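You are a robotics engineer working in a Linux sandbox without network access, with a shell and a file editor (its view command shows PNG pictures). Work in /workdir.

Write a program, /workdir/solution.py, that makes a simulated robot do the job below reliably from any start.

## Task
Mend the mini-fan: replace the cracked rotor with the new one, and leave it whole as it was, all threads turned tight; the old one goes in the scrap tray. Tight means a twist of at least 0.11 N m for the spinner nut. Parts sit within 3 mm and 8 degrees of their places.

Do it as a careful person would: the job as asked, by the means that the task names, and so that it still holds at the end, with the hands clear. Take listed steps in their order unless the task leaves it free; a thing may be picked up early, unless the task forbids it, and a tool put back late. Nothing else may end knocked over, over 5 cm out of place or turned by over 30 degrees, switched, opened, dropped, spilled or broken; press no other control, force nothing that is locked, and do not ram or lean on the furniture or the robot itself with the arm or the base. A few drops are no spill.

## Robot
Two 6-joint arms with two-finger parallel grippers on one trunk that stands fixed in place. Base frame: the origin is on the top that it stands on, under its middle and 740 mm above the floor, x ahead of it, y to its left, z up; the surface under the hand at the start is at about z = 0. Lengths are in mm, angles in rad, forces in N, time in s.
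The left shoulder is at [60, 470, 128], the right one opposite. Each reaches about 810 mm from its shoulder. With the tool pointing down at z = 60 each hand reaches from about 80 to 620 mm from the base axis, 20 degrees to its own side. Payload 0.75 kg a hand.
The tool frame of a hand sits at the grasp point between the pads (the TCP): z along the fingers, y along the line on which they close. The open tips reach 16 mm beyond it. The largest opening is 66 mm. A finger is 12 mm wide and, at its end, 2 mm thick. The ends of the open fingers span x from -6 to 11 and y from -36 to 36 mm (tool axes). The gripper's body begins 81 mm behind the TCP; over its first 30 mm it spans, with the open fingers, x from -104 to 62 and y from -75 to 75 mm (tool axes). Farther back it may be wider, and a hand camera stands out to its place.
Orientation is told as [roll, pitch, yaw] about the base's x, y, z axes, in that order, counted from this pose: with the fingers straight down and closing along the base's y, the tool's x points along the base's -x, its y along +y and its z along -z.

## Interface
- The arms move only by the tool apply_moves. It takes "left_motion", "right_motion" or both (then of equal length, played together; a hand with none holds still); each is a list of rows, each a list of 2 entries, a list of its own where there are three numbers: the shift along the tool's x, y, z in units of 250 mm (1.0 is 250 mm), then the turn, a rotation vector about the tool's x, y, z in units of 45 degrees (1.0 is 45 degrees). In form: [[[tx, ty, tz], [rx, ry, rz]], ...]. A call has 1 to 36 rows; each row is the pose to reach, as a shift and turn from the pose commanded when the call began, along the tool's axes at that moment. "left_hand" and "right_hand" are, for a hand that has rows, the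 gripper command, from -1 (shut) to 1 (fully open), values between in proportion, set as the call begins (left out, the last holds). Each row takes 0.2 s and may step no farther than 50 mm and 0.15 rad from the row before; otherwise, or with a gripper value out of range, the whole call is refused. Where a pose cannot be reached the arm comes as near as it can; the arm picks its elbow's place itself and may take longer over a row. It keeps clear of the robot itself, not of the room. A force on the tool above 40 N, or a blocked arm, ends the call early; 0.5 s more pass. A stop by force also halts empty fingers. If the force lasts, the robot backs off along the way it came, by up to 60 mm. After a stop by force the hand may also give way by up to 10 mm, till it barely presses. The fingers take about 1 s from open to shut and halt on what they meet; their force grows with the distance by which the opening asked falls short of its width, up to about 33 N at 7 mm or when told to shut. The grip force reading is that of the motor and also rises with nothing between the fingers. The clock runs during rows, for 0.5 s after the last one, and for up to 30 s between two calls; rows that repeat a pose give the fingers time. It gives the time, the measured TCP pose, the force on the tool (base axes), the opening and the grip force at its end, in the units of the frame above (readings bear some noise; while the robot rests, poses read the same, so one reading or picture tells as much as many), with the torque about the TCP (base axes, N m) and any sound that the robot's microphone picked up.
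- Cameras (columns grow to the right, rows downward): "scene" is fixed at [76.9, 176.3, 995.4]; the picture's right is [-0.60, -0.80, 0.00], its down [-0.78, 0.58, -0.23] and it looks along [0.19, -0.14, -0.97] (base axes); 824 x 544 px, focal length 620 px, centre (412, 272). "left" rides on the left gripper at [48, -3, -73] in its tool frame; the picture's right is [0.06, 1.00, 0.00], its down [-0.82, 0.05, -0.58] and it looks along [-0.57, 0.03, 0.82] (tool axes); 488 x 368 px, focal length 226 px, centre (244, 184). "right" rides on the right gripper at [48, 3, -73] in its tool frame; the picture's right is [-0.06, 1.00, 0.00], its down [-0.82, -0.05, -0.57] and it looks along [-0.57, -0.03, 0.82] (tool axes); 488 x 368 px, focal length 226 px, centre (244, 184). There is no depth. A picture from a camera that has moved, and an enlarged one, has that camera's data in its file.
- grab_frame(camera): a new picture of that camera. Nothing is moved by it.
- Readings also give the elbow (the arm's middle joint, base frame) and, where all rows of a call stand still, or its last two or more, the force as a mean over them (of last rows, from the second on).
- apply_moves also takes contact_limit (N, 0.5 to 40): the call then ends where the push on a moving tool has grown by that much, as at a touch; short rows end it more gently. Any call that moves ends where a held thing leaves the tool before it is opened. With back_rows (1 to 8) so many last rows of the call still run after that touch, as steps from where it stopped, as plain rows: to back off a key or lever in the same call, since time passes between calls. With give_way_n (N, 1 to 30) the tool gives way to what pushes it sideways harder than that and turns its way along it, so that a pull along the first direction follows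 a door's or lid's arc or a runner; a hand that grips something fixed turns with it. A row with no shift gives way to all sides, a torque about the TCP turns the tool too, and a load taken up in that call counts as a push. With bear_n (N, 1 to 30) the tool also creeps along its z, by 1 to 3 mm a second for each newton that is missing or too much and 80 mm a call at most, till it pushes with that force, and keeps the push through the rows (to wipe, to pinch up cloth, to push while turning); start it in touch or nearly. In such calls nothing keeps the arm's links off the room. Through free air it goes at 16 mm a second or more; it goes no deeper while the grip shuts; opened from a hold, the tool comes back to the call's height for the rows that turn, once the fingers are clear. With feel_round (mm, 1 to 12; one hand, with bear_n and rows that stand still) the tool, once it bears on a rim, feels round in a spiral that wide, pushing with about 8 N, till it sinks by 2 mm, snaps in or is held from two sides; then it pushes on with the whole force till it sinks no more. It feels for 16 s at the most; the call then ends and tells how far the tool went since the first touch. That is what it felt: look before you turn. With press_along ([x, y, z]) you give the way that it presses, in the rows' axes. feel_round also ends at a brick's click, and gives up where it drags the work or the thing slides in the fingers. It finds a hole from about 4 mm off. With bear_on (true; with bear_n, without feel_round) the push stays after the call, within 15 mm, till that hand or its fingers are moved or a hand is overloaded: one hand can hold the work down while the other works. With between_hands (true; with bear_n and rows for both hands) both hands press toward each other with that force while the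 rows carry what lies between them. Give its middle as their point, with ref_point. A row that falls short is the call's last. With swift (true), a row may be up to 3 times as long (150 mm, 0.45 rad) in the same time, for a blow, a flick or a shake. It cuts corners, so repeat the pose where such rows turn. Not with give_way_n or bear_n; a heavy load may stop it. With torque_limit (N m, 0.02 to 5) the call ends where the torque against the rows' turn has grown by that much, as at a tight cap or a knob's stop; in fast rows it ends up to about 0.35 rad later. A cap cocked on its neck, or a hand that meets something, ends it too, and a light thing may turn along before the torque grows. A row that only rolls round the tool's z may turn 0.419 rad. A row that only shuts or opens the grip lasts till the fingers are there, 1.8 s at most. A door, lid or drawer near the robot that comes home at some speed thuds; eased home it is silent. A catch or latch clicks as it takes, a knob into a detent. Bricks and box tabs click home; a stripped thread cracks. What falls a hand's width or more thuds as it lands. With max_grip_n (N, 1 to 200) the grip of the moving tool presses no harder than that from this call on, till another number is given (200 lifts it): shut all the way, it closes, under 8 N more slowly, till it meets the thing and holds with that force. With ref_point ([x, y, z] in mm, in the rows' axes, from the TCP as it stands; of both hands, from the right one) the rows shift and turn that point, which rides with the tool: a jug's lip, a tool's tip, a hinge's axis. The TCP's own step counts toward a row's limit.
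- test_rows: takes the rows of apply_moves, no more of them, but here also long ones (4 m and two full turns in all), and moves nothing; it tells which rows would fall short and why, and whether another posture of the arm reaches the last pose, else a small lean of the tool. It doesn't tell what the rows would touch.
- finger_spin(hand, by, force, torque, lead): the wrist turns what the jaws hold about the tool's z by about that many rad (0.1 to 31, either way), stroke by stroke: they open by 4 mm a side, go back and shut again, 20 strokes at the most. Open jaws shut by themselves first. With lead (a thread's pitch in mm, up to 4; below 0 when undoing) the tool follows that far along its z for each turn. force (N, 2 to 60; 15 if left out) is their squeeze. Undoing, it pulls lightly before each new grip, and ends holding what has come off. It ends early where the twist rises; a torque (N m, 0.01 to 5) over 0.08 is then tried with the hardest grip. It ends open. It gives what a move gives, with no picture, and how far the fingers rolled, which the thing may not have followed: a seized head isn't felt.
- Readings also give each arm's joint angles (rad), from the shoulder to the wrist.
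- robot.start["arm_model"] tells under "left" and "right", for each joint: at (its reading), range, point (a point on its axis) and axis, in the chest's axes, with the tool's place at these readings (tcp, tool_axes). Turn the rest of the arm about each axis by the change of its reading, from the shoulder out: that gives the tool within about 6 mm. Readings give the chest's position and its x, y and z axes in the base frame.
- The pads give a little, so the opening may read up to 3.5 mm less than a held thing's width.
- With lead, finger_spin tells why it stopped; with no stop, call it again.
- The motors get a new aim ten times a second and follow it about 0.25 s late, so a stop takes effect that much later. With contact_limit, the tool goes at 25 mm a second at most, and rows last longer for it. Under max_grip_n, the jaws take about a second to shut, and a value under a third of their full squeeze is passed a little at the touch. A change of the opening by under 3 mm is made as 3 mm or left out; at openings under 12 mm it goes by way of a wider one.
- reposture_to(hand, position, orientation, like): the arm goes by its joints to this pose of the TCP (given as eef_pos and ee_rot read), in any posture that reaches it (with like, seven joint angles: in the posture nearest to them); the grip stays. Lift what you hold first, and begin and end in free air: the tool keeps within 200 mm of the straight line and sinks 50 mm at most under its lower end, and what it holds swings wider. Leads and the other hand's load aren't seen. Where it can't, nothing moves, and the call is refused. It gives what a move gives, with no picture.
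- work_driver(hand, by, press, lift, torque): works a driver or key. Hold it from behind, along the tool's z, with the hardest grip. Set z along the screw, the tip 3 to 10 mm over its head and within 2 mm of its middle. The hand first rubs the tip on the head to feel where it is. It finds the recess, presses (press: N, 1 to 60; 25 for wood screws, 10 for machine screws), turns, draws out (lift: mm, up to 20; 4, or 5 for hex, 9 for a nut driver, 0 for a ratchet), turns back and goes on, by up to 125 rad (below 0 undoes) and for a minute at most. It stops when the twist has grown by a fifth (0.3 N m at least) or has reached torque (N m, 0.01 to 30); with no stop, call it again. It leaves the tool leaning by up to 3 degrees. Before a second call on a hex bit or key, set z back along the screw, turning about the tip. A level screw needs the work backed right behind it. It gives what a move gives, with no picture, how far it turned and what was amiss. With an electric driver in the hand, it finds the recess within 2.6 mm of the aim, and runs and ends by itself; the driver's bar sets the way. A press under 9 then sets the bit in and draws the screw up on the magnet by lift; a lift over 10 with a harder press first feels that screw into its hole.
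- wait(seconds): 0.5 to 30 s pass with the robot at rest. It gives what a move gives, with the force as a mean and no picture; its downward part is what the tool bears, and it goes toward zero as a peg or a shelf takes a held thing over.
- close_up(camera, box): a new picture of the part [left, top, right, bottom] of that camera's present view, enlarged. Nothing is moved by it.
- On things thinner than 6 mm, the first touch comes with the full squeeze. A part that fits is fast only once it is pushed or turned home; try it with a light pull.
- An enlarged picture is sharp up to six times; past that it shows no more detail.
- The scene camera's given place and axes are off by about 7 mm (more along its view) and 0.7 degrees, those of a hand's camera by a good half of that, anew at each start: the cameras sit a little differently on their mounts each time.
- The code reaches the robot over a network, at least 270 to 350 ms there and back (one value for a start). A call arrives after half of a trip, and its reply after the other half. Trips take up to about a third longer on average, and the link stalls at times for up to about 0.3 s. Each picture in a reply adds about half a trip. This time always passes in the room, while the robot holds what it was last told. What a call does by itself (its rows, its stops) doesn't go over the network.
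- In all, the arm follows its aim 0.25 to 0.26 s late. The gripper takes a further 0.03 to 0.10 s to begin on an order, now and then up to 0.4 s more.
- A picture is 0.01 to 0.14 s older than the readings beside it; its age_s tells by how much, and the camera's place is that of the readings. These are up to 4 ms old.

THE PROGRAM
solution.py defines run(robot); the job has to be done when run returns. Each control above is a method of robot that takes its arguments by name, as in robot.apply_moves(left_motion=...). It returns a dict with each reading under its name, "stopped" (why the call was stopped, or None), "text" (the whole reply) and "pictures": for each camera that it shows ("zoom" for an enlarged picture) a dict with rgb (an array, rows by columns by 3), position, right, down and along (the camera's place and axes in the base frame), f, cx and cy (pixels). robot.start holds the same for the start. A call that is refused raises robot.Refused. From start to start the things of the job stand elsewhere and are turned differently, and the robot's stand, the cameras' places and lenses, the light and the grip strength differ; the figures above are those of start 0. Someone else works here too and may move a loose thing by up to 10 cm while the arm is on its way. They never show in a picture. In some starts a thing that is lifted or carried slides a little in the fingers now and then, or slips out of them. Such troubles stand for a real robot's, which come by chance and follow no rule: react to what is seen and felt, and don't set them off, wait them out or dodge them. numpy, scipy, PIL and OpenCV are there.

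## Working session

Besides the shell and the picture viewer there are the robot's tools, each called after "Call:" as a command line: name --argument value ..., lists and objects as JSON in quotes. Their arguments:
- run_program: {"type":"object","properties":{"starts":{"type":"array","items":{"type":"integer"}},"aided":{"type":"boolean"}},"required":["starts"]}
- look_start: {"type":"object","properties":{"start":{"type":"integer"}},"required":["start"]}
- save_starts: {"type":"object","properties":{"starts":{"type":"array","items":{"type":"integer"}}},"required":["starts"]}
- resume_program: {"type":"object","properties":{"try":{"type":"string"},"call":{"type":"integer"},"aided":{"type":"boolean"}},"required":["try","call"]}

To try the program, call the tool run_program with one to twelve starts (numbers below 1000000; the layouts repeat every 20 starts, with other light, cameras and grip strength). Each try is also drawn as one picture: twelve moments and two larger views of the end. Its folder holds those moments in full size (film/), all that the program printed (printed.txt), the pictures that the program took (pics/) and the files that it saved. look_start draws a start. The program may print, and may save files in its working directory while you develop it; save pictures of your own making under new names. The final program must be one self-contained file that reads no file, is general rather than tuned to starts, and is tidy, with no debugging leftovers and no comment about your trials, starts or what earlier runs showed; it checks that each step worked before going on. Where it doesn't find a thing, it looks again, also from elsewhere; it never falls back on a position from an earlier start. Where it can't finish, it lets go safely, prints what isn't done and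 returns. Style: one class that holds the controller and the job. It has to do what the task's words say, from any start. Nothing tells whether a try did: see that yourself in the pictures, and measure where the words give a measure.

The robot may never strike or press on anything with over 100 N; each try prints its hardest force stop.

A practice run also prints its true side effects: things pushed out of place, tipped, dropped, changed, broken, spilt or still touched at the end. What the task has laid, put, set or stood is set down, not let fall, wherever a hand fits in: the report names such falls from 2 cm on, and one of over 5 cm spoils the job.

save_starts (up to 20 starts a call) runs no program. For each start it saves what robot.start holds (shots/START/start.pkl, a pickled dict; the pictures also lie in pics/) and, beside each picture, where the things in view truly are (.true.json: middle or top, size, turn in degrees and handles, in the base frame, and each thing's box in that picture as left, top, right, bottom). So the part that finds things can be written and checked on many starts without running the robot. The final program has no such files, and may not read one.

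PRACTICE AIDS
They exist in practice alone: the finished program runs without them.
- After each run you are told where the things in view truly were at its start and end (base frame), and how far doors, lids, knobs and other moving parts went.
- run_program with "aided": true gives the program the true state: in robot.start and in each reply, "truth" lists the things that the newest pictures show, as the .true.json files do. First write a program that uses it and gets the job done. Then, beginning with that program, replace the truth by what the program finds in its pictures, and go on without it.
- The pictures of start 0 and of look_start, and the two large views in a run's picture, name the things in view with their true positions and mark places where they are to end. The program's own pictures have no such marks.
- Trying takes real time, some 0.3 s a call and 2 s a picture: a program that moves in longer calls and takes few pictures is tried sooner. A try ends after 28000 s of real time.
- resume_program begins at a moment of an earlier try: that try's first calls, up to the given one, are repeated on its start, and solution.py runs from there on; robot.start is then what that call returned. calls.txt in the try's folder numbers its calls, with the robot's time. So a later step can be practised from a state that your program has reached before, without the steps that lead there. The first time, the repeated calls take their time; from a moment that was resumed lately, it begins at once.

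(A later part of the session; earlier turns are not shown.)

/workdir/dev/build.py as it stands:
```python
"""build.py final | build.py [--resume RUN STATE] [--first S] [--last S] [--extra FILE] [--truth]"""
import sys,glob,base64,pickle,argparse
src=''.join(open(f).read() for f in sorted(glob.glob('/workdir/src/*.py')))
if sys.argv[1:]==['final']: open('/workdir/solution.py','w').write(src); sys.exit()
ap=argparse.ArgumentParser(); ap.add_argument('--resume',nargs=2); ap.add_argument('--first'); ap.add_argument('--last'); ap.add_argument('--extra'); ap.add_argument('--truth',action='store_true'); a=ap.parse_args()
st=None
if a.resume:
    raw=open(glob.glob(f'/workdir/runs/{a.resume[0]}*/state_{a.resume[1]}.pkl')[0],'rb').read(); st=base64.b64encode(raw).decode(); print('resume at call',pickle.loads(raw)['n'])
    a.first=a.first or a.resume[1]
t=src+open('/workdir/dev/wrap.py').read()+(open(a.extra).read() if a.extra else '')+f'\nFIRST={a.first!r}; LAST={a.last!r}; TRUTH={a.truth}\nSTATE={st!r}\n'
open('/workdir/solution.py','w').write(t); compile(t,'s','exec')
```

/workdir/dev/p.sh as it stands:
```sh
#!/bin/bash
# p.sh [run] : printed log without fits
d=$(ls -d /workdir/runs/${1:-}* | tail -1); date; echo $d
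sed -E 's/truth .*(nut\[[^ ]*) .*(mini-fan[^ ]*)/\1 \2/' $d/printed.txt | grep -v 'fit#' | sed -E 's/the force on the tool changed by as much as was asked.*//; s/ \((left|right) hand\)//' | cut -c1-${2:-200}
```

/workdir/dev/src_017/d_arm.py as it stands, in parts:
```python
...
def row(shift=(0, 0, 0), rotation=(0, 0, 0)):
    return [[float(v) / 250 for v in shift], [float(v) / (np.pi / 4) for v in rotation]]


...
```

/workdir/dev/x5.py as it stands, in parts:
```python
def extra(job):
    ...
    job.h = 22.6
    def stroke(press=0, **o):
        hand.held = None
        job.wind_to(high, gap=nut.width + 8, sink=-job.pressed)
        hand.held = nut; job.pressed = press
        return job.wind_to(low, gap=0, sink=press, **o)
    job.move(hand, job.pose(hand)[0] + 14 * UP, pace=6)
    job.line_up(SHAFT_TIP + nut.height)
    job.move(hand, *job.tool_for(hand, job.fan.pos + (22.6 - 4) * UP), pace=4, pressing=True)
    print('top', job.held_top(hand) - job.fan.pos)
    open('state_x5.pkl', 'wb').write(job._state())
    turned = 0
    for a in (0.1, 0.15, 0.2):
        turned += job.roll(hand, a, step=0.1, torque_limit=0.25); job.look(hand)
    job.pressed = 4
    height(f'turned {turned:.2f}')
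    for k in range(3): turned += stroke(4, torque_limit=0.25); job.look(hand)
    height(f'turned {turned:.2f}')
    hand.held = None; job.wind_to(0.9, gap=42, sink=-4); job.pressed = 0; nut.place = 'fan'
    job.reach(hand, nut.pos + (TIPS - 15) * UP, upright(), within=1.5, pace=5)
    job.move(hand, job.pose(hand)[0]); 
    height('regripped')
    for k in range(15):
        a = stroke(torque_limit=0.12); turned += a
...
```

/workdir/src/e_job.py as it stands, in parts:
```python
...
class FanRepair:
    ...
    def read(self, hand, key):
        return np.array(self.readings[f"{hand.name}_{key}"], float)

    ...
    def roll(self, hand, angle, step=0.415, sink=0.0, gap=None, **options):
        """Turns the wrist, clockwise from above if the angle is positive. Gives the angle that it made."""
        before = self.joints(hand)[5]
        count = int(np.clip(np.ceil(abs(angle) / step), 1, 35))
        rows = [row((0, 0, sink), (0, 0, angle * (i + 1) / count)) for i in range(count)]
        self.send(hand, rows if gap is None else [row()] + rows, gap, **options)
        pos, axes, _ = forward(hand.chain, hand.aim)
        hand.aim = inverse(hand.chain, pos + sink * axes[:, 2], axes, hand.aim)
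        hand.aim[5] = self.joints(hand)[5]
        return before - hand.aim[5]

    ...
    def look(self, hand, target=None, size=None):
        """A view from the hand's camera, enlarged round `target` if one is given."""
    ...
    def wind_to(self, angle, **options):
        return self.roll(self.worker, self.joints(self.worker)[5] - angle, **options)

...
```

Call:
resume_program --try "018_start0" --call 268 --aided true

```text
start 0: the program ran to its end; ended at 490 s after 19 calls; force stops 0; side effects: fan body is still touched; fan nut is still touched; picture: runs/023_start0/film.png
truly, at the start (base frame, mm): new rotor middle [308.0, 278.0, 20.0], turned 173.0 degrees; brass collar middle [355.0, 90.0, 92.0], turned -90.0 degrees; spinner nut middle [355.0, 90.0, 104.0], turned -90.0 degrees; fan guard middle [355.0, 90.0, 110.0], turned -90.0 degrees; cracked rotor middle [358.0, 90.0, 76.0], turned -90.0 degrees; scrap tray top [355.0, -175.0, 12.0], turned -90.0 degrees; mini-fan middle [355.0, 90.0, 57.0], turned -90.0 degrees; scrap tray middle [355.0, -175.0, 22.0], turned -90.0 degrees; brown project board middle [355.0, 80.0, 11.0], turned -90.0 degrees; leaflet middle [615.0, 80.0, 133.0], turned -90.0 degrees
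truly, at the end (base frame, mm): new rotor middle [354.0, 85.0, 75.0], turned 172.0 degrees; brass collar middle [354.0, 89.0, 91.0], turned -91.0 degrees; spinner nut middle [355.0, 89.0, 110.0], turned 179.0 degrees; fan guard middle [113.0, 259.0, 21.0], turned -90.0 degrees; cracked rotor middle [127.0, -32.0, 12.0], turned -93.0 degrees; scrap tray top [356.0, -174.0, 11.0], turned -90.0 degrees; mini-fan middle [355.0, 89.0, 56.0], turned -90.0 degrees; brown project board middle [356.0, 81.0, 11.0], turned -90.0 degrees; scrap tray middle [356.0, -174.0, 21.0], turned -90.0 degrees; leaflet middle [615.0, 80.0, 133.0], turned -90.0 degrees
75]y172t0 collar[354,89,91]y-91t0 nut[355,89,110]y179t0 guard[113,259,21]y-90t0 cra[127,-32,12]y-93t0 mini-fan[355,89,56]y-90t0
     truth new[354,85,75]y172t0 collar[354,89,91]y-91t0 nut[355,89,110]y179t0 guard[113,259,21]y-90t0 cra[127,-32,12]y-93t0 mini-fan[355,89,56]y-90t0
     fit#285 RIM s=0.99/146 pos=[355.8  90.6  91.3] d=[-0.1 -0.9 -0.3] ax=[-0.2  0.1] tool=[-1.2 -0.  28.3] lean=[0.5 0.1]
     truth new[354,85,75]y172t0 collar[354,89,91]y-91t0 nut[355,89,110]y179t0 guard[113,259,21]y-90t0 cra[127,-32,12]y-93t0 mini-fan[355,89,56]y-90t0
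     fit#286 NUT s=0.98/81 pos=[355.6  90.7 113.6] d=[-0.1  0.  -0.3] ax=[ 0.2 -0. ] tool=[-0.9 -0.   5.9] lean=[0.3 0.1]
turned 0.44 True nut over rim [-0.1  0.  22.3] [ 0.2 -0. ] helper [370.5, -6.0, 93.7]
Traceback (most recent call last):
  File "solution.py", line 414, in call
    reply = getattr(self.robot, control)(**arguments)
Refused: row 2 steps farther than a row can; nothing moved

The above exception was the direct cause of the following exception:

Traceback (most recent call last):
  File "solution.py", line 1069, in _dev
    if 'extra' in globals(): extra(job)
                             ~~~~~^^^^^
  File "solution.py", line 1101, in extra
    for k in range(3): turned += stroke(4, torque_limit=0.25); job.look(hand)
                                 ~~~~~~^^^^^^^^^^^^^^^^^^^^^^
  File "solution.py", line 1088, in stroke
    job.wind_to(high, gap=nut.width + 8, sink=-job.pressed)
    ~~~~~~~~~~~^^^^^^^^^^^^^^^^^^^^^^^^^^^^^^^^^^^^^^^^^^^^
  File "solution.py", line 857, in wind_to
    return self.roll(self.worker, self.joints(self.worker)[5] - angle, **options)
           ~~~~~~~~~^^^^^^^^^^^^^^^^^^^^^^^^^^^^^^^^^^^^^^^^^^^^^^^^^^^^^^^^^^^^^
  File "solution.py", line 521, in roll
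    self.send(hand, rows if gap is None else [row()] + rows, gap, **options)
    ~~~~~~~~~^^^^^^^^^^^^^^^^^^^^^^^^^^^^^^^^^^^^^^^^^^^^^^^^^^^^^^^^^^^^^^^
  File "solution.py", line 436, in send
    reply = self.call("apply_moves", **options)
  File "solution.py", line 1025, in call
    r = _Fan.call(self, control, **k)
  File "solution.py", line 416, in call
    raise RuntimeError(f"{control} was refused: {refusal}") from refusal
RuntimeError: apply_moves was refused: row 2 steps farther than a row can; nothing moved
calls 287 t 488.0
```

```bash
cd /workdir && dev/p.sh
```

```text
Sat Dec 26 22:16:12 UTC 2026
/workdir/runs/023_start0
range 0.4143355553408795 2.97433
269 l move<extra p=[356.9  92.5 134.3] e=[0.3 2.3 0.4] q6=0.90 F=[ 0.9 -2.2 -1.8] Mz=0.03 gap=28.9   
270 l move<reach<travel p=[358.   89.4 135.9] e=[ 1.4 -0.8  0. ] q6=0.92 F=[ 4.1 -6.4  0.2] Mz=-0.02 gap=28.9   
     nut[358,87,126]y-155t0 mini-fan[354,90,57]y-90t0
     nut[358,88,126]y-155t0 mini-fan[354,90,57]y-90t0
273 l move<line_up<extra p=[356.5  91.5 130.6] e=[1.6 0.  0.2] q6=0.92 F=[ 3.5 -5.5  1. ] Mz=0.03 gap=28.9   
     nut[356,90,121]y-155t0 mini-fan[354,90,57]y-90t0
275 l move<line_up<extra p=[355.7  92.5 127.4] e=[ 0.7  0.9 -0.9] q6=0.92 F=[-1.7  1.1  0.2] Mz=0.0 gap=28.9   
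276 l move<line_up<extra p=[355.7  92.6 127.2] e=[ 0.7  1.  -0.1] q6=0.92 F=[-1.2  1.1  0.5] Mz=-0.01 gap=28.9   
277 l move<line_up<extra p=[355.2  91.9 125.9] e=[ 0.2  0.3 -1.4] q6=0.92 F=[ 2.8 -3.6 -0.1] Mz=0.0 gap=28.9   
278 l move<extra p=[355.3  91.1 120.1] e=[ 0.3 -0.5  3.8] q6=0.92 F=[-0.9 -1.8  9.6] Mz=0.03 gap=28.9   
top [ 0.3 -0.5 22.4]
279 l roll<extra p=[355.3  91.1 119.8] q6=0.83 F=[-0.8 -1.1 13.7] Mz=0.02 gap=28.9 {'torque_limit': 0.25}  
     nut[355,89,110]y-160t0 mini-fan[355,89,56]y-90t0
281 l roll<extra p=[355.2  91.1 119.8] q6=0.68 F=[-1.4  0.7 11.7] Mz=0.02 gap=28.9 {'torque_limit': 0.25}  
     nut[355,89,110]y-169t0 mini-fan[355,89,56]y-90t0
283 l roll<extra p=[355.3  91.3 119.8] q6=0.48 F=[-2.   1.8 10.6] Mz=0.05 gap=28.9 {'torque_limit': 0.25}  
     nut[355,89,110]y179t0 mini-fan[355,89,56]y-90t0
     nut[355,89,110]y179t0 mini-fan[355,89,56]y-90t0
     nut[355,89,110]y179t0 mini-fan[355,89,56]y-90t0
turned 0.44 True nut over rim [-0.1  0.  22.3] [ 0.2 -0. ] helper [370.5, -6.0, 93.7]
Traceback (most recent call last):
  File "solution.py", line 414, in call
    reply = getattr(self.robot, control)(**arguments)
Refused: row 2 steps farther than a row can; nothing moved

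The above exception was the direct cause of the following exception:

Traceback (most recent call last):
  File "solution.py", line 1069, in _dev
    if 'extra' in globals(): extra(job)
                             ~~~~~^^^^^
  File "solution.py", line 1101, in extra
    for k in range(3): turned += stroke(4, torque_limit=0.25); job.look(hand)
                                 ~~~~~~^^^^^^^^^^^^^^^^^^^^^^
  File "solution.py", line 1088, in stroke
    job.wind_to(high, gap=nut.width + 8, sink=-job.pressed)
    ~~~~~~~~~~~^^^^^^^^^^^^^^^^^^^^^^^^^^^^^^^^^^^^^^^^^^^^
  File "solution.py", line 857, in wind_to
    return self.roll(self.worker, self.joints(self.worker)[5] - angle, **options)
           ~~~~~~~~~^^^^^^^^^^^^^^^^^^^^^^^^^^^^^^^^^^^^^^^^^^^^^^^^^^^^^^^^^^^^^
  File "solution.py", line 521, in roll
    self.send(hand, rows if gap is None else [row()] + rows, gap, **options)
    ~~~~~~~~~^^^^^^^^^^^^^^^^^^^^^^^^^^^^^^^^^^^^^^^^^^^^^^^^^^^^^^^^^^^^^^^
  File "solution.py", line 436, in send
    reply = self.call("apply_moves", **options)
  File "solution.py", line 1025, in call
    r = _Fan.call(self, control, **k)
  File "solution.py", line 416, in call
    raise RuntimeError(f"{control} was refused: {refusal}") from refusal
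RuntimeError: apply_moves was refused: row 2 steps farther than a row can; nothing moved
calls 287 t 488.0
```

```bash
cd /workdir && python3 - <<'E'
p='src/e_job.py'; s=open(p).read()
s=s.replace("rows = [row((0, 0, sink), (0, 0, angle * (i + 1) / count)) for i in range(count)]","rows = [row((0, 0, sink), (0, 0, angle * i / count)) for i in range(0 if sink else 1, count + 1)]")
open(p,'w').write(s)
s=open('dev/x5.py').read()
s=s.replace('''    for a in (0.1, 0.15, 0.2):
        turned += job.roll(hand, a, step=0.1, torque_limit=0.25); job.look(hand)
    job.pressed = 4
''','''    turned += job.wind_to(low, step=0.2, torque_limit=0.25)
    job.pressed = 2.5
''').replace("(22.6 - 4)","(22.6 - 2.5)").replace("stroke(4,","stroke(2.5,").replace("sink=-4","sink=-2.5")
open('dev/x5.py','w').write(s)
E
python3 dev/build.py --resume 018 x1 --first none --extra dev/x5.py --truth
```

```text
resume at call 268
```

Call:
resume_program --try "018_start0" --call 268 --aided true

```text
start 0: the program ran to its end; ended at 609 s after 90 calls; force stops 0; side effects: fan body is still touched; fan nut is still touched; picture: runs/024_start0/film.png
truly, at the start (base frame, mm): new rotor middle [308.0, 278.0, 20.0], turned 173.0 degrees; brass collar middle [355.0, 90.0, 92.0], turned -90.0 degrees; spinner nut middle [355.0, 90.0, 104.0], turned -90.0 degrees; fan guard middle [355.0, 90.0, 110.0], turned -90.0 degrees; cracked rotor middle [358.0, 90.0, 76.0], turned -90.0 degrees; scrap tray top [355.0, -175.0, 12.0], turned -90.0 degrees; mini-fan middle [355.0, 90.0, 57.0], turned -90.0 degrees; scrap tray middle [355.0, -175.0, 22.0], turned -90.0 degrees; brown project board middle [355.0, 80.0, 11.0], turned -90.0 degrees; leaflet middle [615.0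, 80.0, 133.0], turned -90.0 degrees
truly, at the end (base frame, mm): new rotor middle [353.0, 88.0, 76.0], turned 171.0 degrees; brass collar middle [354.0, 91.0, 92.0], turned -92.0 degrees; spinner nut middle [354.0, 92.0, 105.0], turned -158.0 degrees; fan guard middle [113.0, 259.0, 21.0], turned -90.0 degrees; cracked rotor middle [127.0, -32.0, 12.0], turned -93.0 degrees; scrap tray top [356.0, -174.0, 12.0], turned -90.0 degrees; mini-fan middle [354.0, 91.0, 57.0], turned -91.0 degrees; brown project board middle [356.0, 81.0, 11.0], turned -90.0 degrees; scrap tray middle [356.0, -174.0, 22.0], turned -90.0 degrees; leaflet middle [615.0, 80.0, 133.0], turned -90.0 degrees
5, -0.16, 0.29] helper M [-0.1, -0.09, -0.21] [370.5, -5.4, 94.4] None
345 l roll<extra p=[356.5  93.7 118.8] q6=2.52 F=[ 0.9 -0.2  0. ] Mz=0.48 gap=28.1   
      q6 2.52 M [0.11, 0.02, 0.48] helper M [-0.08, -0.03, -0.24] [370.5, -5.4, 94.4] None
346 l roll<extra p=[356.6  93.2 118.8] q6=2.48 F=[ 1.2 -0.9  0.3] Mz=0.48 gap=28.3   
      q6 2.475 M [0.11, 0.0, 0.48] helper M [-0.02, -0.06, -0.32] [370.5, -5.4, 94.5] None
347 l roll<extra p=[356.5  93.2 118.9] q6=2.43 F=[-0.7  0.1 -0.2] Mz=0.53 gap=28.3   
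      q6 2.426 M [-0.14, -0.14, 0.53] helper M [-0.06, -0.15, -0.41] [369.9, -5.0, 94.9] None
     truth new[354,86,76]y172t0 collar[355,90,92]y-91t0 nut[355,90,104]y-158t0 guard[113,259,21]y-90t0 cra[127,-32,12]y-93t0 mini-fan[355,90,57]y-91t0
349 l roll<extra p=[356.1  92.7 118.9] q6=2.38 F=[ 2.4 -2.9  1.1] Mz=0.46 gap=28.5   
      q6 2.375 M [0.02, 0.12, 0.46] helper M [0.07, -0.09, -0.32] [369.8, -4.9, 95.0] None
350 l roll<extra p=[355.8  92.3 119. ] q6=2.33 F=[-0.4  0.2  0. ] Mz=0.47 gap=28.7   
      q6 2.325 M [-0.16, -0.12, 0.47] helper M [-0.03, -0.06, -0.33] [369.5, -4.6, 95.1] None
351 l roll<extra p=[355.7  91.8 119.1] q6=2.27 F=[-1.3 -2.1  0.7] Mz=0.48 gap=28.7   
      q6 2.272 M [-0.06, -0.12, 0.48] helper M [-0.05, 0.04, -0.35] [369.2, -4.4, 95.1] None
352 l roll<extra p=[355.3  91.3 119.2] q6=2.22 F=[ 0.9 -3.3 -0.3] Mz=0.42 gap=28.9   
      q6 2.22 M [0.0, -0.13, 0.42] helper M [-0.02, -0.03, -0.41] [369.0, -4.1, 95.2] None
     truth new[353,87,76]y171t0 collar[354,91,92]y-92t0 nut[354,91,105]y-158t0 guard[113,259,21]y-90t0 cra[127,-32,12]y-93t0 mini-fan[354,91,57]y-91t0
354 l roll<extra p=[354.6  90.8 119.1] q6=2.16 F=[-0.6 -2.2  1. ] Mz=0.37 gap=28.7   
      q6 2.159 M [-0.07, -0.1, 0.37] helper M [-0.04, 0.06, -0.22] [368.9, -4.0, 95.3] None
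355 l roll<extra p=[354.2  90.4 119.1] q6=2.11 F=[-0.2 -3.8  0.1] Mz=0.4 gap=28.3   
      q6 2.112 M [-0.01, -0.02, 0.4] helper M [-0.02, 0.13, -0.22] [368.8, -3.9, 95.4] None
356 l roll<extra p=[353.1  90.  119.1] q6=2.05 F=[-0.8 -2.4  0. ] Mz=0.2 gap=27.9   
      q6 2.049 M [-0.04, -0.02, 0.2] helper M [-0.01, 0.19, -0.12] [369.0, -3.8, 95.3] None
357 l roll<extra p=[352.7  89.6 119.1] q6=2.00 F=[-0.1 -4.7 -0.3] Mz=0.26 gap=27.7   
      q6 2.002 M [-0.04, -0.06, 0.26] helper M [-0.03, 0.18, -0.15] [369.0, -3.7, 95.4] None
     truth new[353,88,76]y171t0 collar[354,91,92]y-92t0 nut[354,92,105]y-158t0 guard[113,259,21]y-90t0 cra[127,-32,12]y-93t0 mini-fan[354,91,57]y-91t0
calls 358 t 608.1
```

```bash
cd /workdir && dev/p.sh
```

```text
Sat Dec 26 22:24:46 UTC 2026
/workdir/runs/024_start0
range 0.4143355553408795 2.97433
269 l move<extra p=[356.9  92.5 134.3] e=[0.3 2.3 0.4] q6=0.90 F=[ 0.9 -2.2 -1.8] Mz=0.03 gap=28.9   
270 l move<reach<travel p=[358.   89.4 135.9] e=[ 1.4 -0.8  0. ] q6=0.92 F=[ 4.1 -6.4  0.2] Mz=-0.02 gap=28.9   
     nut[358,87,126]y-155t0 mini-fan[354,90,57]y-90t0
     nut[358,88,126]y-155t0 mini-fan[354,90,57]y-90t0
273 l move<line_up<extra p=[356.1  92.  130.2] e=[ 1.2  0.5 -0.2] q6=0.92 F=[ 3.5 -5.5  1. ] Mz=0.03 gap=28.9   
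     nut[356,90,120]y-155t0 mini-fan[354,90,57]y-90t0
275 l move<line_up<extra p=[355.9  92.4 129.8] e=[1.  0.8 1.5] q6=0.92 F=[-1.3  1.1  1.3] Mz=0.0 gap=28.9   
276 l move<line_up<extra p=[355.9  92.6 127.4] e=[1.  1.  0.1] q6=0.92 F=[ 0.5 -0.7  1.8] Mz=-0.01 gap=28.9   
277 l move<line_up<extra p=[355.8  92.6 127. ] e=[ 0.9  1.  -0.3] q6=0.92 F=[ 0.4 -0.3  1.3] Mz=0.01 gap=28.9   
278 l move<line_up<extra p=[355.7  92.5 126.9] e=[ 0.8  0.9 -0.4] q6=0.92 F=[0.  0.3 1. ] Mz=-0.01 gap=28.9   
279 l move<extra p=[354.7  91.4 120. ] e=[-0.2 -0.2  2.2] q6=0.92 F=[-0.1 -0.3  7.1] Mz=-0.02 gap=28.9   
top [-0.2 -0.2 22.3]
280 l roll<wind_to<extra p=[354.9  91.7 119.8] q6=0.43 F=[-0.9  0.6  7.1] Mz=0.05 gap=28.9 {'torque_limit': 0.25}  
     nut[354,89,110]y176t0 mini-fan[354,89,57]y-90t0
     nut[354,89,110]y176t0 mini-fan[354,89,57]y-90t0
turned 0.49 True nut over rim [-0.1  0.1 22.3] [0.2 0.1] helper [370.2, -5.3, 94.1]
283 l roll<wind_to<stroke p=[354.1  92.7 118.2] q6=2.96 F=[-0.8  0.7  0.1] Mz=-0.04 gap=37.8   
284 l roll<wind_to<stroke p=[356.6  90.9 117.8] q6=0.44 F=[ 0.3 -0.4  0.4] Mz=0.02 gap=28.9 {'torque_limit': 0.25}  
     nut[354,90,110]y32t0 mini-fan[354,90,57]y-90t0
286 l roll<wind_to<stroke p=[354.8  93.  117.8] q6=2.95 F=[-1.7  1.8  0.8] Mz=0.01 gap=37.8   
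287 l roll<wind_to<stroke p=[356.2  91.2 117. ] q6=0.44 F=[ 0.6 -2.4  1.8] Mz=0.03 gap=28.9 {'torque_limit': 0.25}  
     nut[354,90,109]y-112t0 mini-fan[354,90,57]y-90t0
289 l roll<wind_to<stroke p=[354.3  93.1 116.9] q6=2.94 F=[-2.1  1.8  1.5] Mz=0.04 gap=37.8   
290 l roll<wind_to<stroke p=[356.3  90.8 116.3] q6=0.44 F=[ 2.3 -4.2  1.4] Mz=0.06 gap=28.9 {'torque_limit': 0.25}  
     nut[353,89,109]y104t0 mini-fan[353,89,57]y-90t0
     nut[353,89,109]y104t0 mini-fan[353,89,57]y-90t0
     nut[353,89,109]y104t0 mini-fan[353,89,57]y-90t0
turned 8.01 True nut over rim [ 0.1  0.1 21. ] [0.1 0. ] helper [369.6, -5.3, 94.1]
294 l roll<wind_to<extra p=[354.7  93.  116.2] q6=0.87 F=[-0.1  0.2  0.4] Mz=0.02 gap=41.8   
295 l move<reach<extra p=[356.   92.8 114.1] e=[1.6 1.5 0.6] q6=0.93 F=[ 3.2 -4.9  0.2] Mz=-0.02 gap=41.8   
296 l move<reach<extra p=[355.3  91.8 113.9] e=[0.9 0.5 0.4] q6=0.92 F=[ 3.8 -4.5 -0.3] Mz=0.02 gap=41.8   
297 l move<extra p=[355.1  91.8 114. ] e=[-0.2  0.   0.1] q6=0.92 F=[ 3.3 -4.1  0.6] Mz=0.04 gap=41.8   
     nut[353,89,109]y104t0 mini-fan[353,89,57]y-90t0
     nut[353,89,109]y104t0 mini-fan[353,89,57]y-90t0
regripped True nut over rim [ 0.  -0.1 21.1] [ 0.1 -0. ] helper [369.7, -5.2, 94.2]
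300 l roll<wind_to<stroke p=[355.   90.9 114.2] q6=2.96 F=[ 3.4 -5.3  0.6] Mz=0.0 gap=37.8   
301 l roll<wind_to<stroke p=[355.   91.5 114.1] q6=0.44 F=[ 2.3 -2.  -0.1] Mz=0.02 gap=28.9 {'torque_limit': 0.12}  
302 l roll<wind_to<stroke p=[354.9  91.7 114.4] q6=2.95 F=[ 2.3 -2.5 -0.4] Mz=0.01 gap=37.8   
303 l roll<wind_to<stroke p=[355.   91.7 114.6] q6=0.44 F=[ 2.1 -1.2 -0.3] Mz=0.03 gap=28.9 {'torque_limit': 0.12}  
304 l roll<wind_to<stroke p=[355.   91.8 115.3] q6=2.95 F=[ 2.2 -2.8  0.6] Mz=-0.02 gap=37.8   
305 l roll<wind_to<stroke p=[354.7  91.6 115.3] q6=0.44 F=[ 1.7  0.5 -0.2] Mz=0.02 gap=28.9 {'torque_limit': 0.12}  
306 l roll<wind_to<stroke p=[354.4  91.9 115.3] q6=2.95 F=[ 2.3 -2.9 -0.8] Mz=0.0 gap=37.8   
307 l roll<wind_to<stroke p=[354.9  91.5 115.5] q6=0.44 F=[ 0.8  0.3 -0.9] Mz=0.06 gap=28.9 {'torque_limit': 0.12}  
     nut[353,90,108]y-116t1 mini-fan[353,90,57]y-89t0
     nut[353,90,108]y-116t1 mini-fan[353,90,57]y-89t0
turned 18.06 True nut over rim [-0.1  0.  19.5] [0. 0.] helper [369.3, -4.7, 94.7]
310 l roll<wind_to<stroke p=[354.8  91.6 116.3] q6=2.94 F=[ 3.  -3.6  0.3] Mz=-0.02 gap=37.8   
311 l roll<wind_to<stroke p=[355.1  91.9 116.2] q6=0.44 F=[ 0.7  0.6 -1. ] Mz=0.04 gap=28.9 {'torque_limit': 0.12}  
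312 l roll<wind_to<stroke p=[354.5  92.1 116.7] q6=2.96 F=[ 1.6 -2.2 -0.2] Mz=-0.03 gap=37.8   
313 l roll<wind_to<stroke p=[355.   91.9 116.8] q6=0.43 F=[ 2.1 -1.9  1. ] Mz=0.04 gap=28.9 {'torque_limit': 0.12}  
314 l roll<wind_to<stroke p=[354.6  91.9 117.3] q6=2.95 F=[ 0.4  0.6 -2.1] Mz=0.01 gap=37.8   
315 l roll<wind_to<stroke p=[354.6  92.  117.2] q6=0.44 F=[ 1.4 -0.1  0.8] Mz=0.04 gap=28.9 {'torque_limit': 0.12}  
316 l roll<wind_to<stroke p=[354.4  92.1 117.6] q6=2.96 F=[ 1.  -0.1 -0.1] Mz=0.01 gap=37.8   
317 l roll<wind_to<stroke p=[354.7  91.9 117.6] q6=0.43 F=[ 2.1 -2.5  0.5] Mz=0.02 gap=28.9 {'torque_limit': 0.12}  
     nut[353,90,106]y23t0 mini-fan[353,90,57]y-89t0
     nut[353,90,106]y23t0 mini-fan[353,90,57]y-89t0
turned 28.12 True nut over rim [-0.   0.1 17.9] [0.1 0.1] helper [370.0, -4.9, 94.5]
320 l roll<wind_to<stroke p=[354.8  91.7 117.9] q6=2.95 F=[ 0.5 -1.3  0. ] Mz=0.0 gap=37.8   
321 l roll<wind_to<stroke p=[354.6  91.8 117.9] q6=0.43 F=[ 1.4 -0.3  0.6] Mz=0.0 gap=28.7 {'torque_limit': 0.12}  
322 l roll<wind_to<stroke p=[354.7  92.1 118.3] q6=2.96 F=[ 1.  -0.3 -0.6] Mz=0.0 gap=37.6   
323 l roll<wind_to<stroke p=[354.5  91.7 118.4] q6=0.44 F=[ 0.8 -2.1  0.9] Mz=0.03 gap=28.7 {'torque_limit': 0.12}  
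324 l roll<wind_to<stroke p=[355.   92.4 118.7] q6=2.94 F=[ 0.7 -0.2  0.3] Mz=0.01 gap=38.8   
325 l roll<wind_to<stroke p=[354.8  92.1 118.7] q6=0.45 F=[ 2.7 -1.8 -0.1] Mz=0.02 gap=28.5 {'torque_limit': 0.12}  
326 l roll<wind_to<stroke p=[355.1  92.3 118.8] q6=2.95 F=[ 2.4 -1.3 -0.8] Mz=0.02 gap=38.6   
327 l roll<wind_to<stroke p=[354.6  91.6 118.7] q6=1.24 F=[ 2.7 -2.6  1.1] Mz=-0.15 gap=28.9 {'torque_limit': 0.12} stopped in row 8: the torque grew by the amount asked; the commanded pose is now the
     nut[355,90,105]y-144t0 mini-fan[355,90,57]y-90t0
     nut[355,90,105]y-144t0 mini-fan[355,90,57]y-90t0
turned 37.37 True nut over rim [ 0.   0.1 16.4] [0.1 0.1] helper [370.4, -5.1, 94.6]
330 l still<extra p=[354.6  91.5 118.6] q6=1.25 F=[ 1.2 -2.5  2.1] Mz=-0.03 gap=28.7   
      still q6 1.248 M [0.26, 0.13, -0.03] helper M [-0.05, 0.11, -0.05] None
331 l roll<wind_to<extra p=[354.1  92.  119. ] q6=2.97 F=[-1.6  2.5 -0.1] Mz=-0.02 gap=38.8   
332 l set_gap<extra p=[355.7  93.1 119. ] q6=2.98 F=[ 0.6 -0.4  1.5] Mz=-0.06 gap=28.7   
333 l still<extra p=[355.7  93.  118.9] q6=2.98 F=[-0.5  1.3  0.5] Mz=-0.11 gap=28.7   
      still q6 2.978 M [0.08, 0.05, -0.11] helper M [-0.02, 0.11, 0.02] None
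334 l roll<extra p=[355.7  93.  118.9] q6=2.95 F=[ 0.2 -0.3  1.3] Mz=0.15 gap=28.7   
      q6 2.951 M [0.0, 0.27, 0.15] helper M [0.03, -0.02, -0.2] [370.6, -5.4, 94.3] None
335 l roll<extra p=[355.8  93.  118.7] q6=2.90 F=[ 1.8 -1.3  3.7] Mz=0.17 gap=28.7   
      q6 2.901 M [0.03, 0.23, 0.17] helper M [0.13, 0.03, -0.23] [370.6, -5.5, 94.1] None
336 l roll<extra p=[355.9  93.  118.7] q6=2.85 F=[1.3 1.5 0.4] Mz=0.2 gap=28.7   
      q6 2.852 M [-0.1, -0.04, 0.2] helper M [-0.14, 0.1, -0.09] [370.6, -5.5, 94.1] None
337 l roll<extra p=[356.   93.  118.6] q6=2.80 F=[ 4.  -1.4  3.8] Mz=0.24 gap=28.7   
      q6 2.801 M [0.02, 0.2, 0.24] helper M [0.03, 0.03, -0.15] [370.6, -5.4, 94.2] None
     nut[355,89,104]y-153t0 mini-fan[355,89,57]y-90t0
339 l roll<extra p=[355.9  93.3 118.7] q6=2.76 F=[-1.7  1.5  0.1] Mz=0.2 gap=28.7   
      q6 2.756 M [-0.21, -0.03, 0.2] helper M [-0.15, -0.02, -0.11] [370.6, -5.4, 94.3] None
340 l roll<extra p=[355.9  93.4 118.7] q6=2.70 F=[ 0.8  0.  -0.1] Mz=0.19 gap=28.5   
      q6 2.702 M [0.0, 0.2, 0.19] helper M [-0.05, -0.02, -0.13] [370.5, -5.4, 94.4] None
341 l roll<extra p=[356.   93.4 118.8] q6=2.65 F=[0.7 0.6 0.6] Mz=0.23 gap=28.3   
      q6 2.653 M [0.05, 0.06, 0.23] helper M [-0.12, 0.04, -0.19] [370.5, -5.4, 94.4] None
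342 l roll<extra p=[356.1  93.3 118.7] q6=2.60 F=[ 3.3 -0.5  2.3] Mz=0.23 gap=28.3   
      q6 2.604 M [0.11, 0.03, 0.23] helper M [-0.1, 0.1, -0.13] [370.5, -5.4, 94.4] None
     nut[355,89,104]y-157t0 mini-fan[355,89,57]y-90t0
344 l roll<extra p=[356.5  93.7 118.7] q6=2.55 F=[ 0.5  2.4 -0.1] Mz=0.29 gap=28.1   
      q6 2.553 M [-0.05, -0.16, 0.29] helper M [-0.1, -0.09, -0.21] [370.5, -5.4, 94.4] None
345 l roll<extra p=[356.5  93.7 118.8] q6=2.52 F=[ 0.9 -0.2  0. ] Mz=0.48 gap=28.1   
      q6 2.52 M [0.11, 0.02, 0.48] helper M [-0.08, -0.03, -0.24] [370.5, -5.4, 94.4] None
346 l roll<extra p=[356.6  93.2 118.8] q6=2.48 F=[ 1.2 -0.9  0.3] Mz=0.48 gap=28.3   
      q6 2.475 M [0.11, 0.0, 0.48] helper M [-0.02, -0.06, -0.32] [370.5, -5.4, 94.5] None
347 l roll<extra p=[356.5  93.2 118.9] q6=2.43 F=[-0.7  0.1 -0.2] Mz=0.53 gap=28.3   
      q6 2.426 M [-0.14, -0.14, 0.53] helper M [-0.06, -0.15, -0.41] [369.9, -5.0, 94.9] None
     nut[355,90,104]y-158t0 mini-fan[355,90,57]y-91t0
349 l roll<extra p=[356.1  92.7 118.9] q6=2.38 F=[ 2.4 -2.9  1.1] Mz=0.46 gap=28.5   
      q6 2.375 M [0.02, 0.12, 0.46] helper M [0.07, -0.09, -0.32] [369.8, -4.9, 95.0] None
350 l roll<extra p=[355.8  92.3 119. ] q6=2.33 F=[-0.4  0.2  0. ] Mz=0.47 gap=28.7   
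      q6 2.325 M [-0.16, -0.12, 0.47] helper M [-0.03, -0.06, -0.33] [369.5, -4.6, 95.1] None
351 l roll<extra p=[355.7  91.8 119.1] q6=2.27 F=[-1.3 -2.1  0.7] Mz=0.48 gap=28.7   
      q6 2.272 M [-0.06, -0.12, 0.48] helper M [-0.05, 0.04, -0.35] [369.2, -4.4, 95.1] None
352 l roll<extra p=[355.3  91.3 119.2] q6=2.22 F=[ 0.9 -3.3 -0.3] Mz=0.42 gap=28.9   
      q6 2.22 M [0.0, -0.13, 0.42] helper M [-0.02, -0.03, -0.41] [369.0, -4.1, 95.2] None
     nut[354,91,105]y-158t0 mini-fan[354,91,57]y-91t0
354 l roll<extra p=[354.6  90.8 119.1] q6=2.16 F=[-0.6 -2.2  1. ] Mz=0.37 gap=28.7   
      q6 2.159 M [-0.07, -0.1, 0.37] helper M [-0.04, 0.06, -0.22] [368.9, -4.0, 95.3] None
355 l roll<extra p=[354.2  90.4 119.1] q6=2.11 F=[-0.2 -3.8  0.1] Mz=0.4 gap=28.3   
      q6 2.112 M [-0.01, -0.02, 0.4] helper M [-0.02, 0.13, -0.22] [368.8, -3.9, 95.4] None
356 l roll<extra p=[353.1  90.  119.1] q6=2.05 F=[-0.8 -2.4  0. ] Mz=0.2 gap=27.9   
      q6 2.049 M [-0.04, -0.02, 0.2] helper M [-0.01, 0.19, -0.12] [369.0, -3.8, 95.3] None
357 l roll<extra p=[352.7  89.6 119.1] q6=2.00 F=[-0.1 -4.7 -0.3] Mz=0.26 gap=27.7   
      q6 2.002 M [-0.04, -0.06, 0.26] helper M [-0.03, 0.18, -0.15] [369.0, -3.7, 95.4] None
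     nut[354,92,105]y-158t0 mini-fan[354,91,57]y-91t0
calls 358 t 608.1
```

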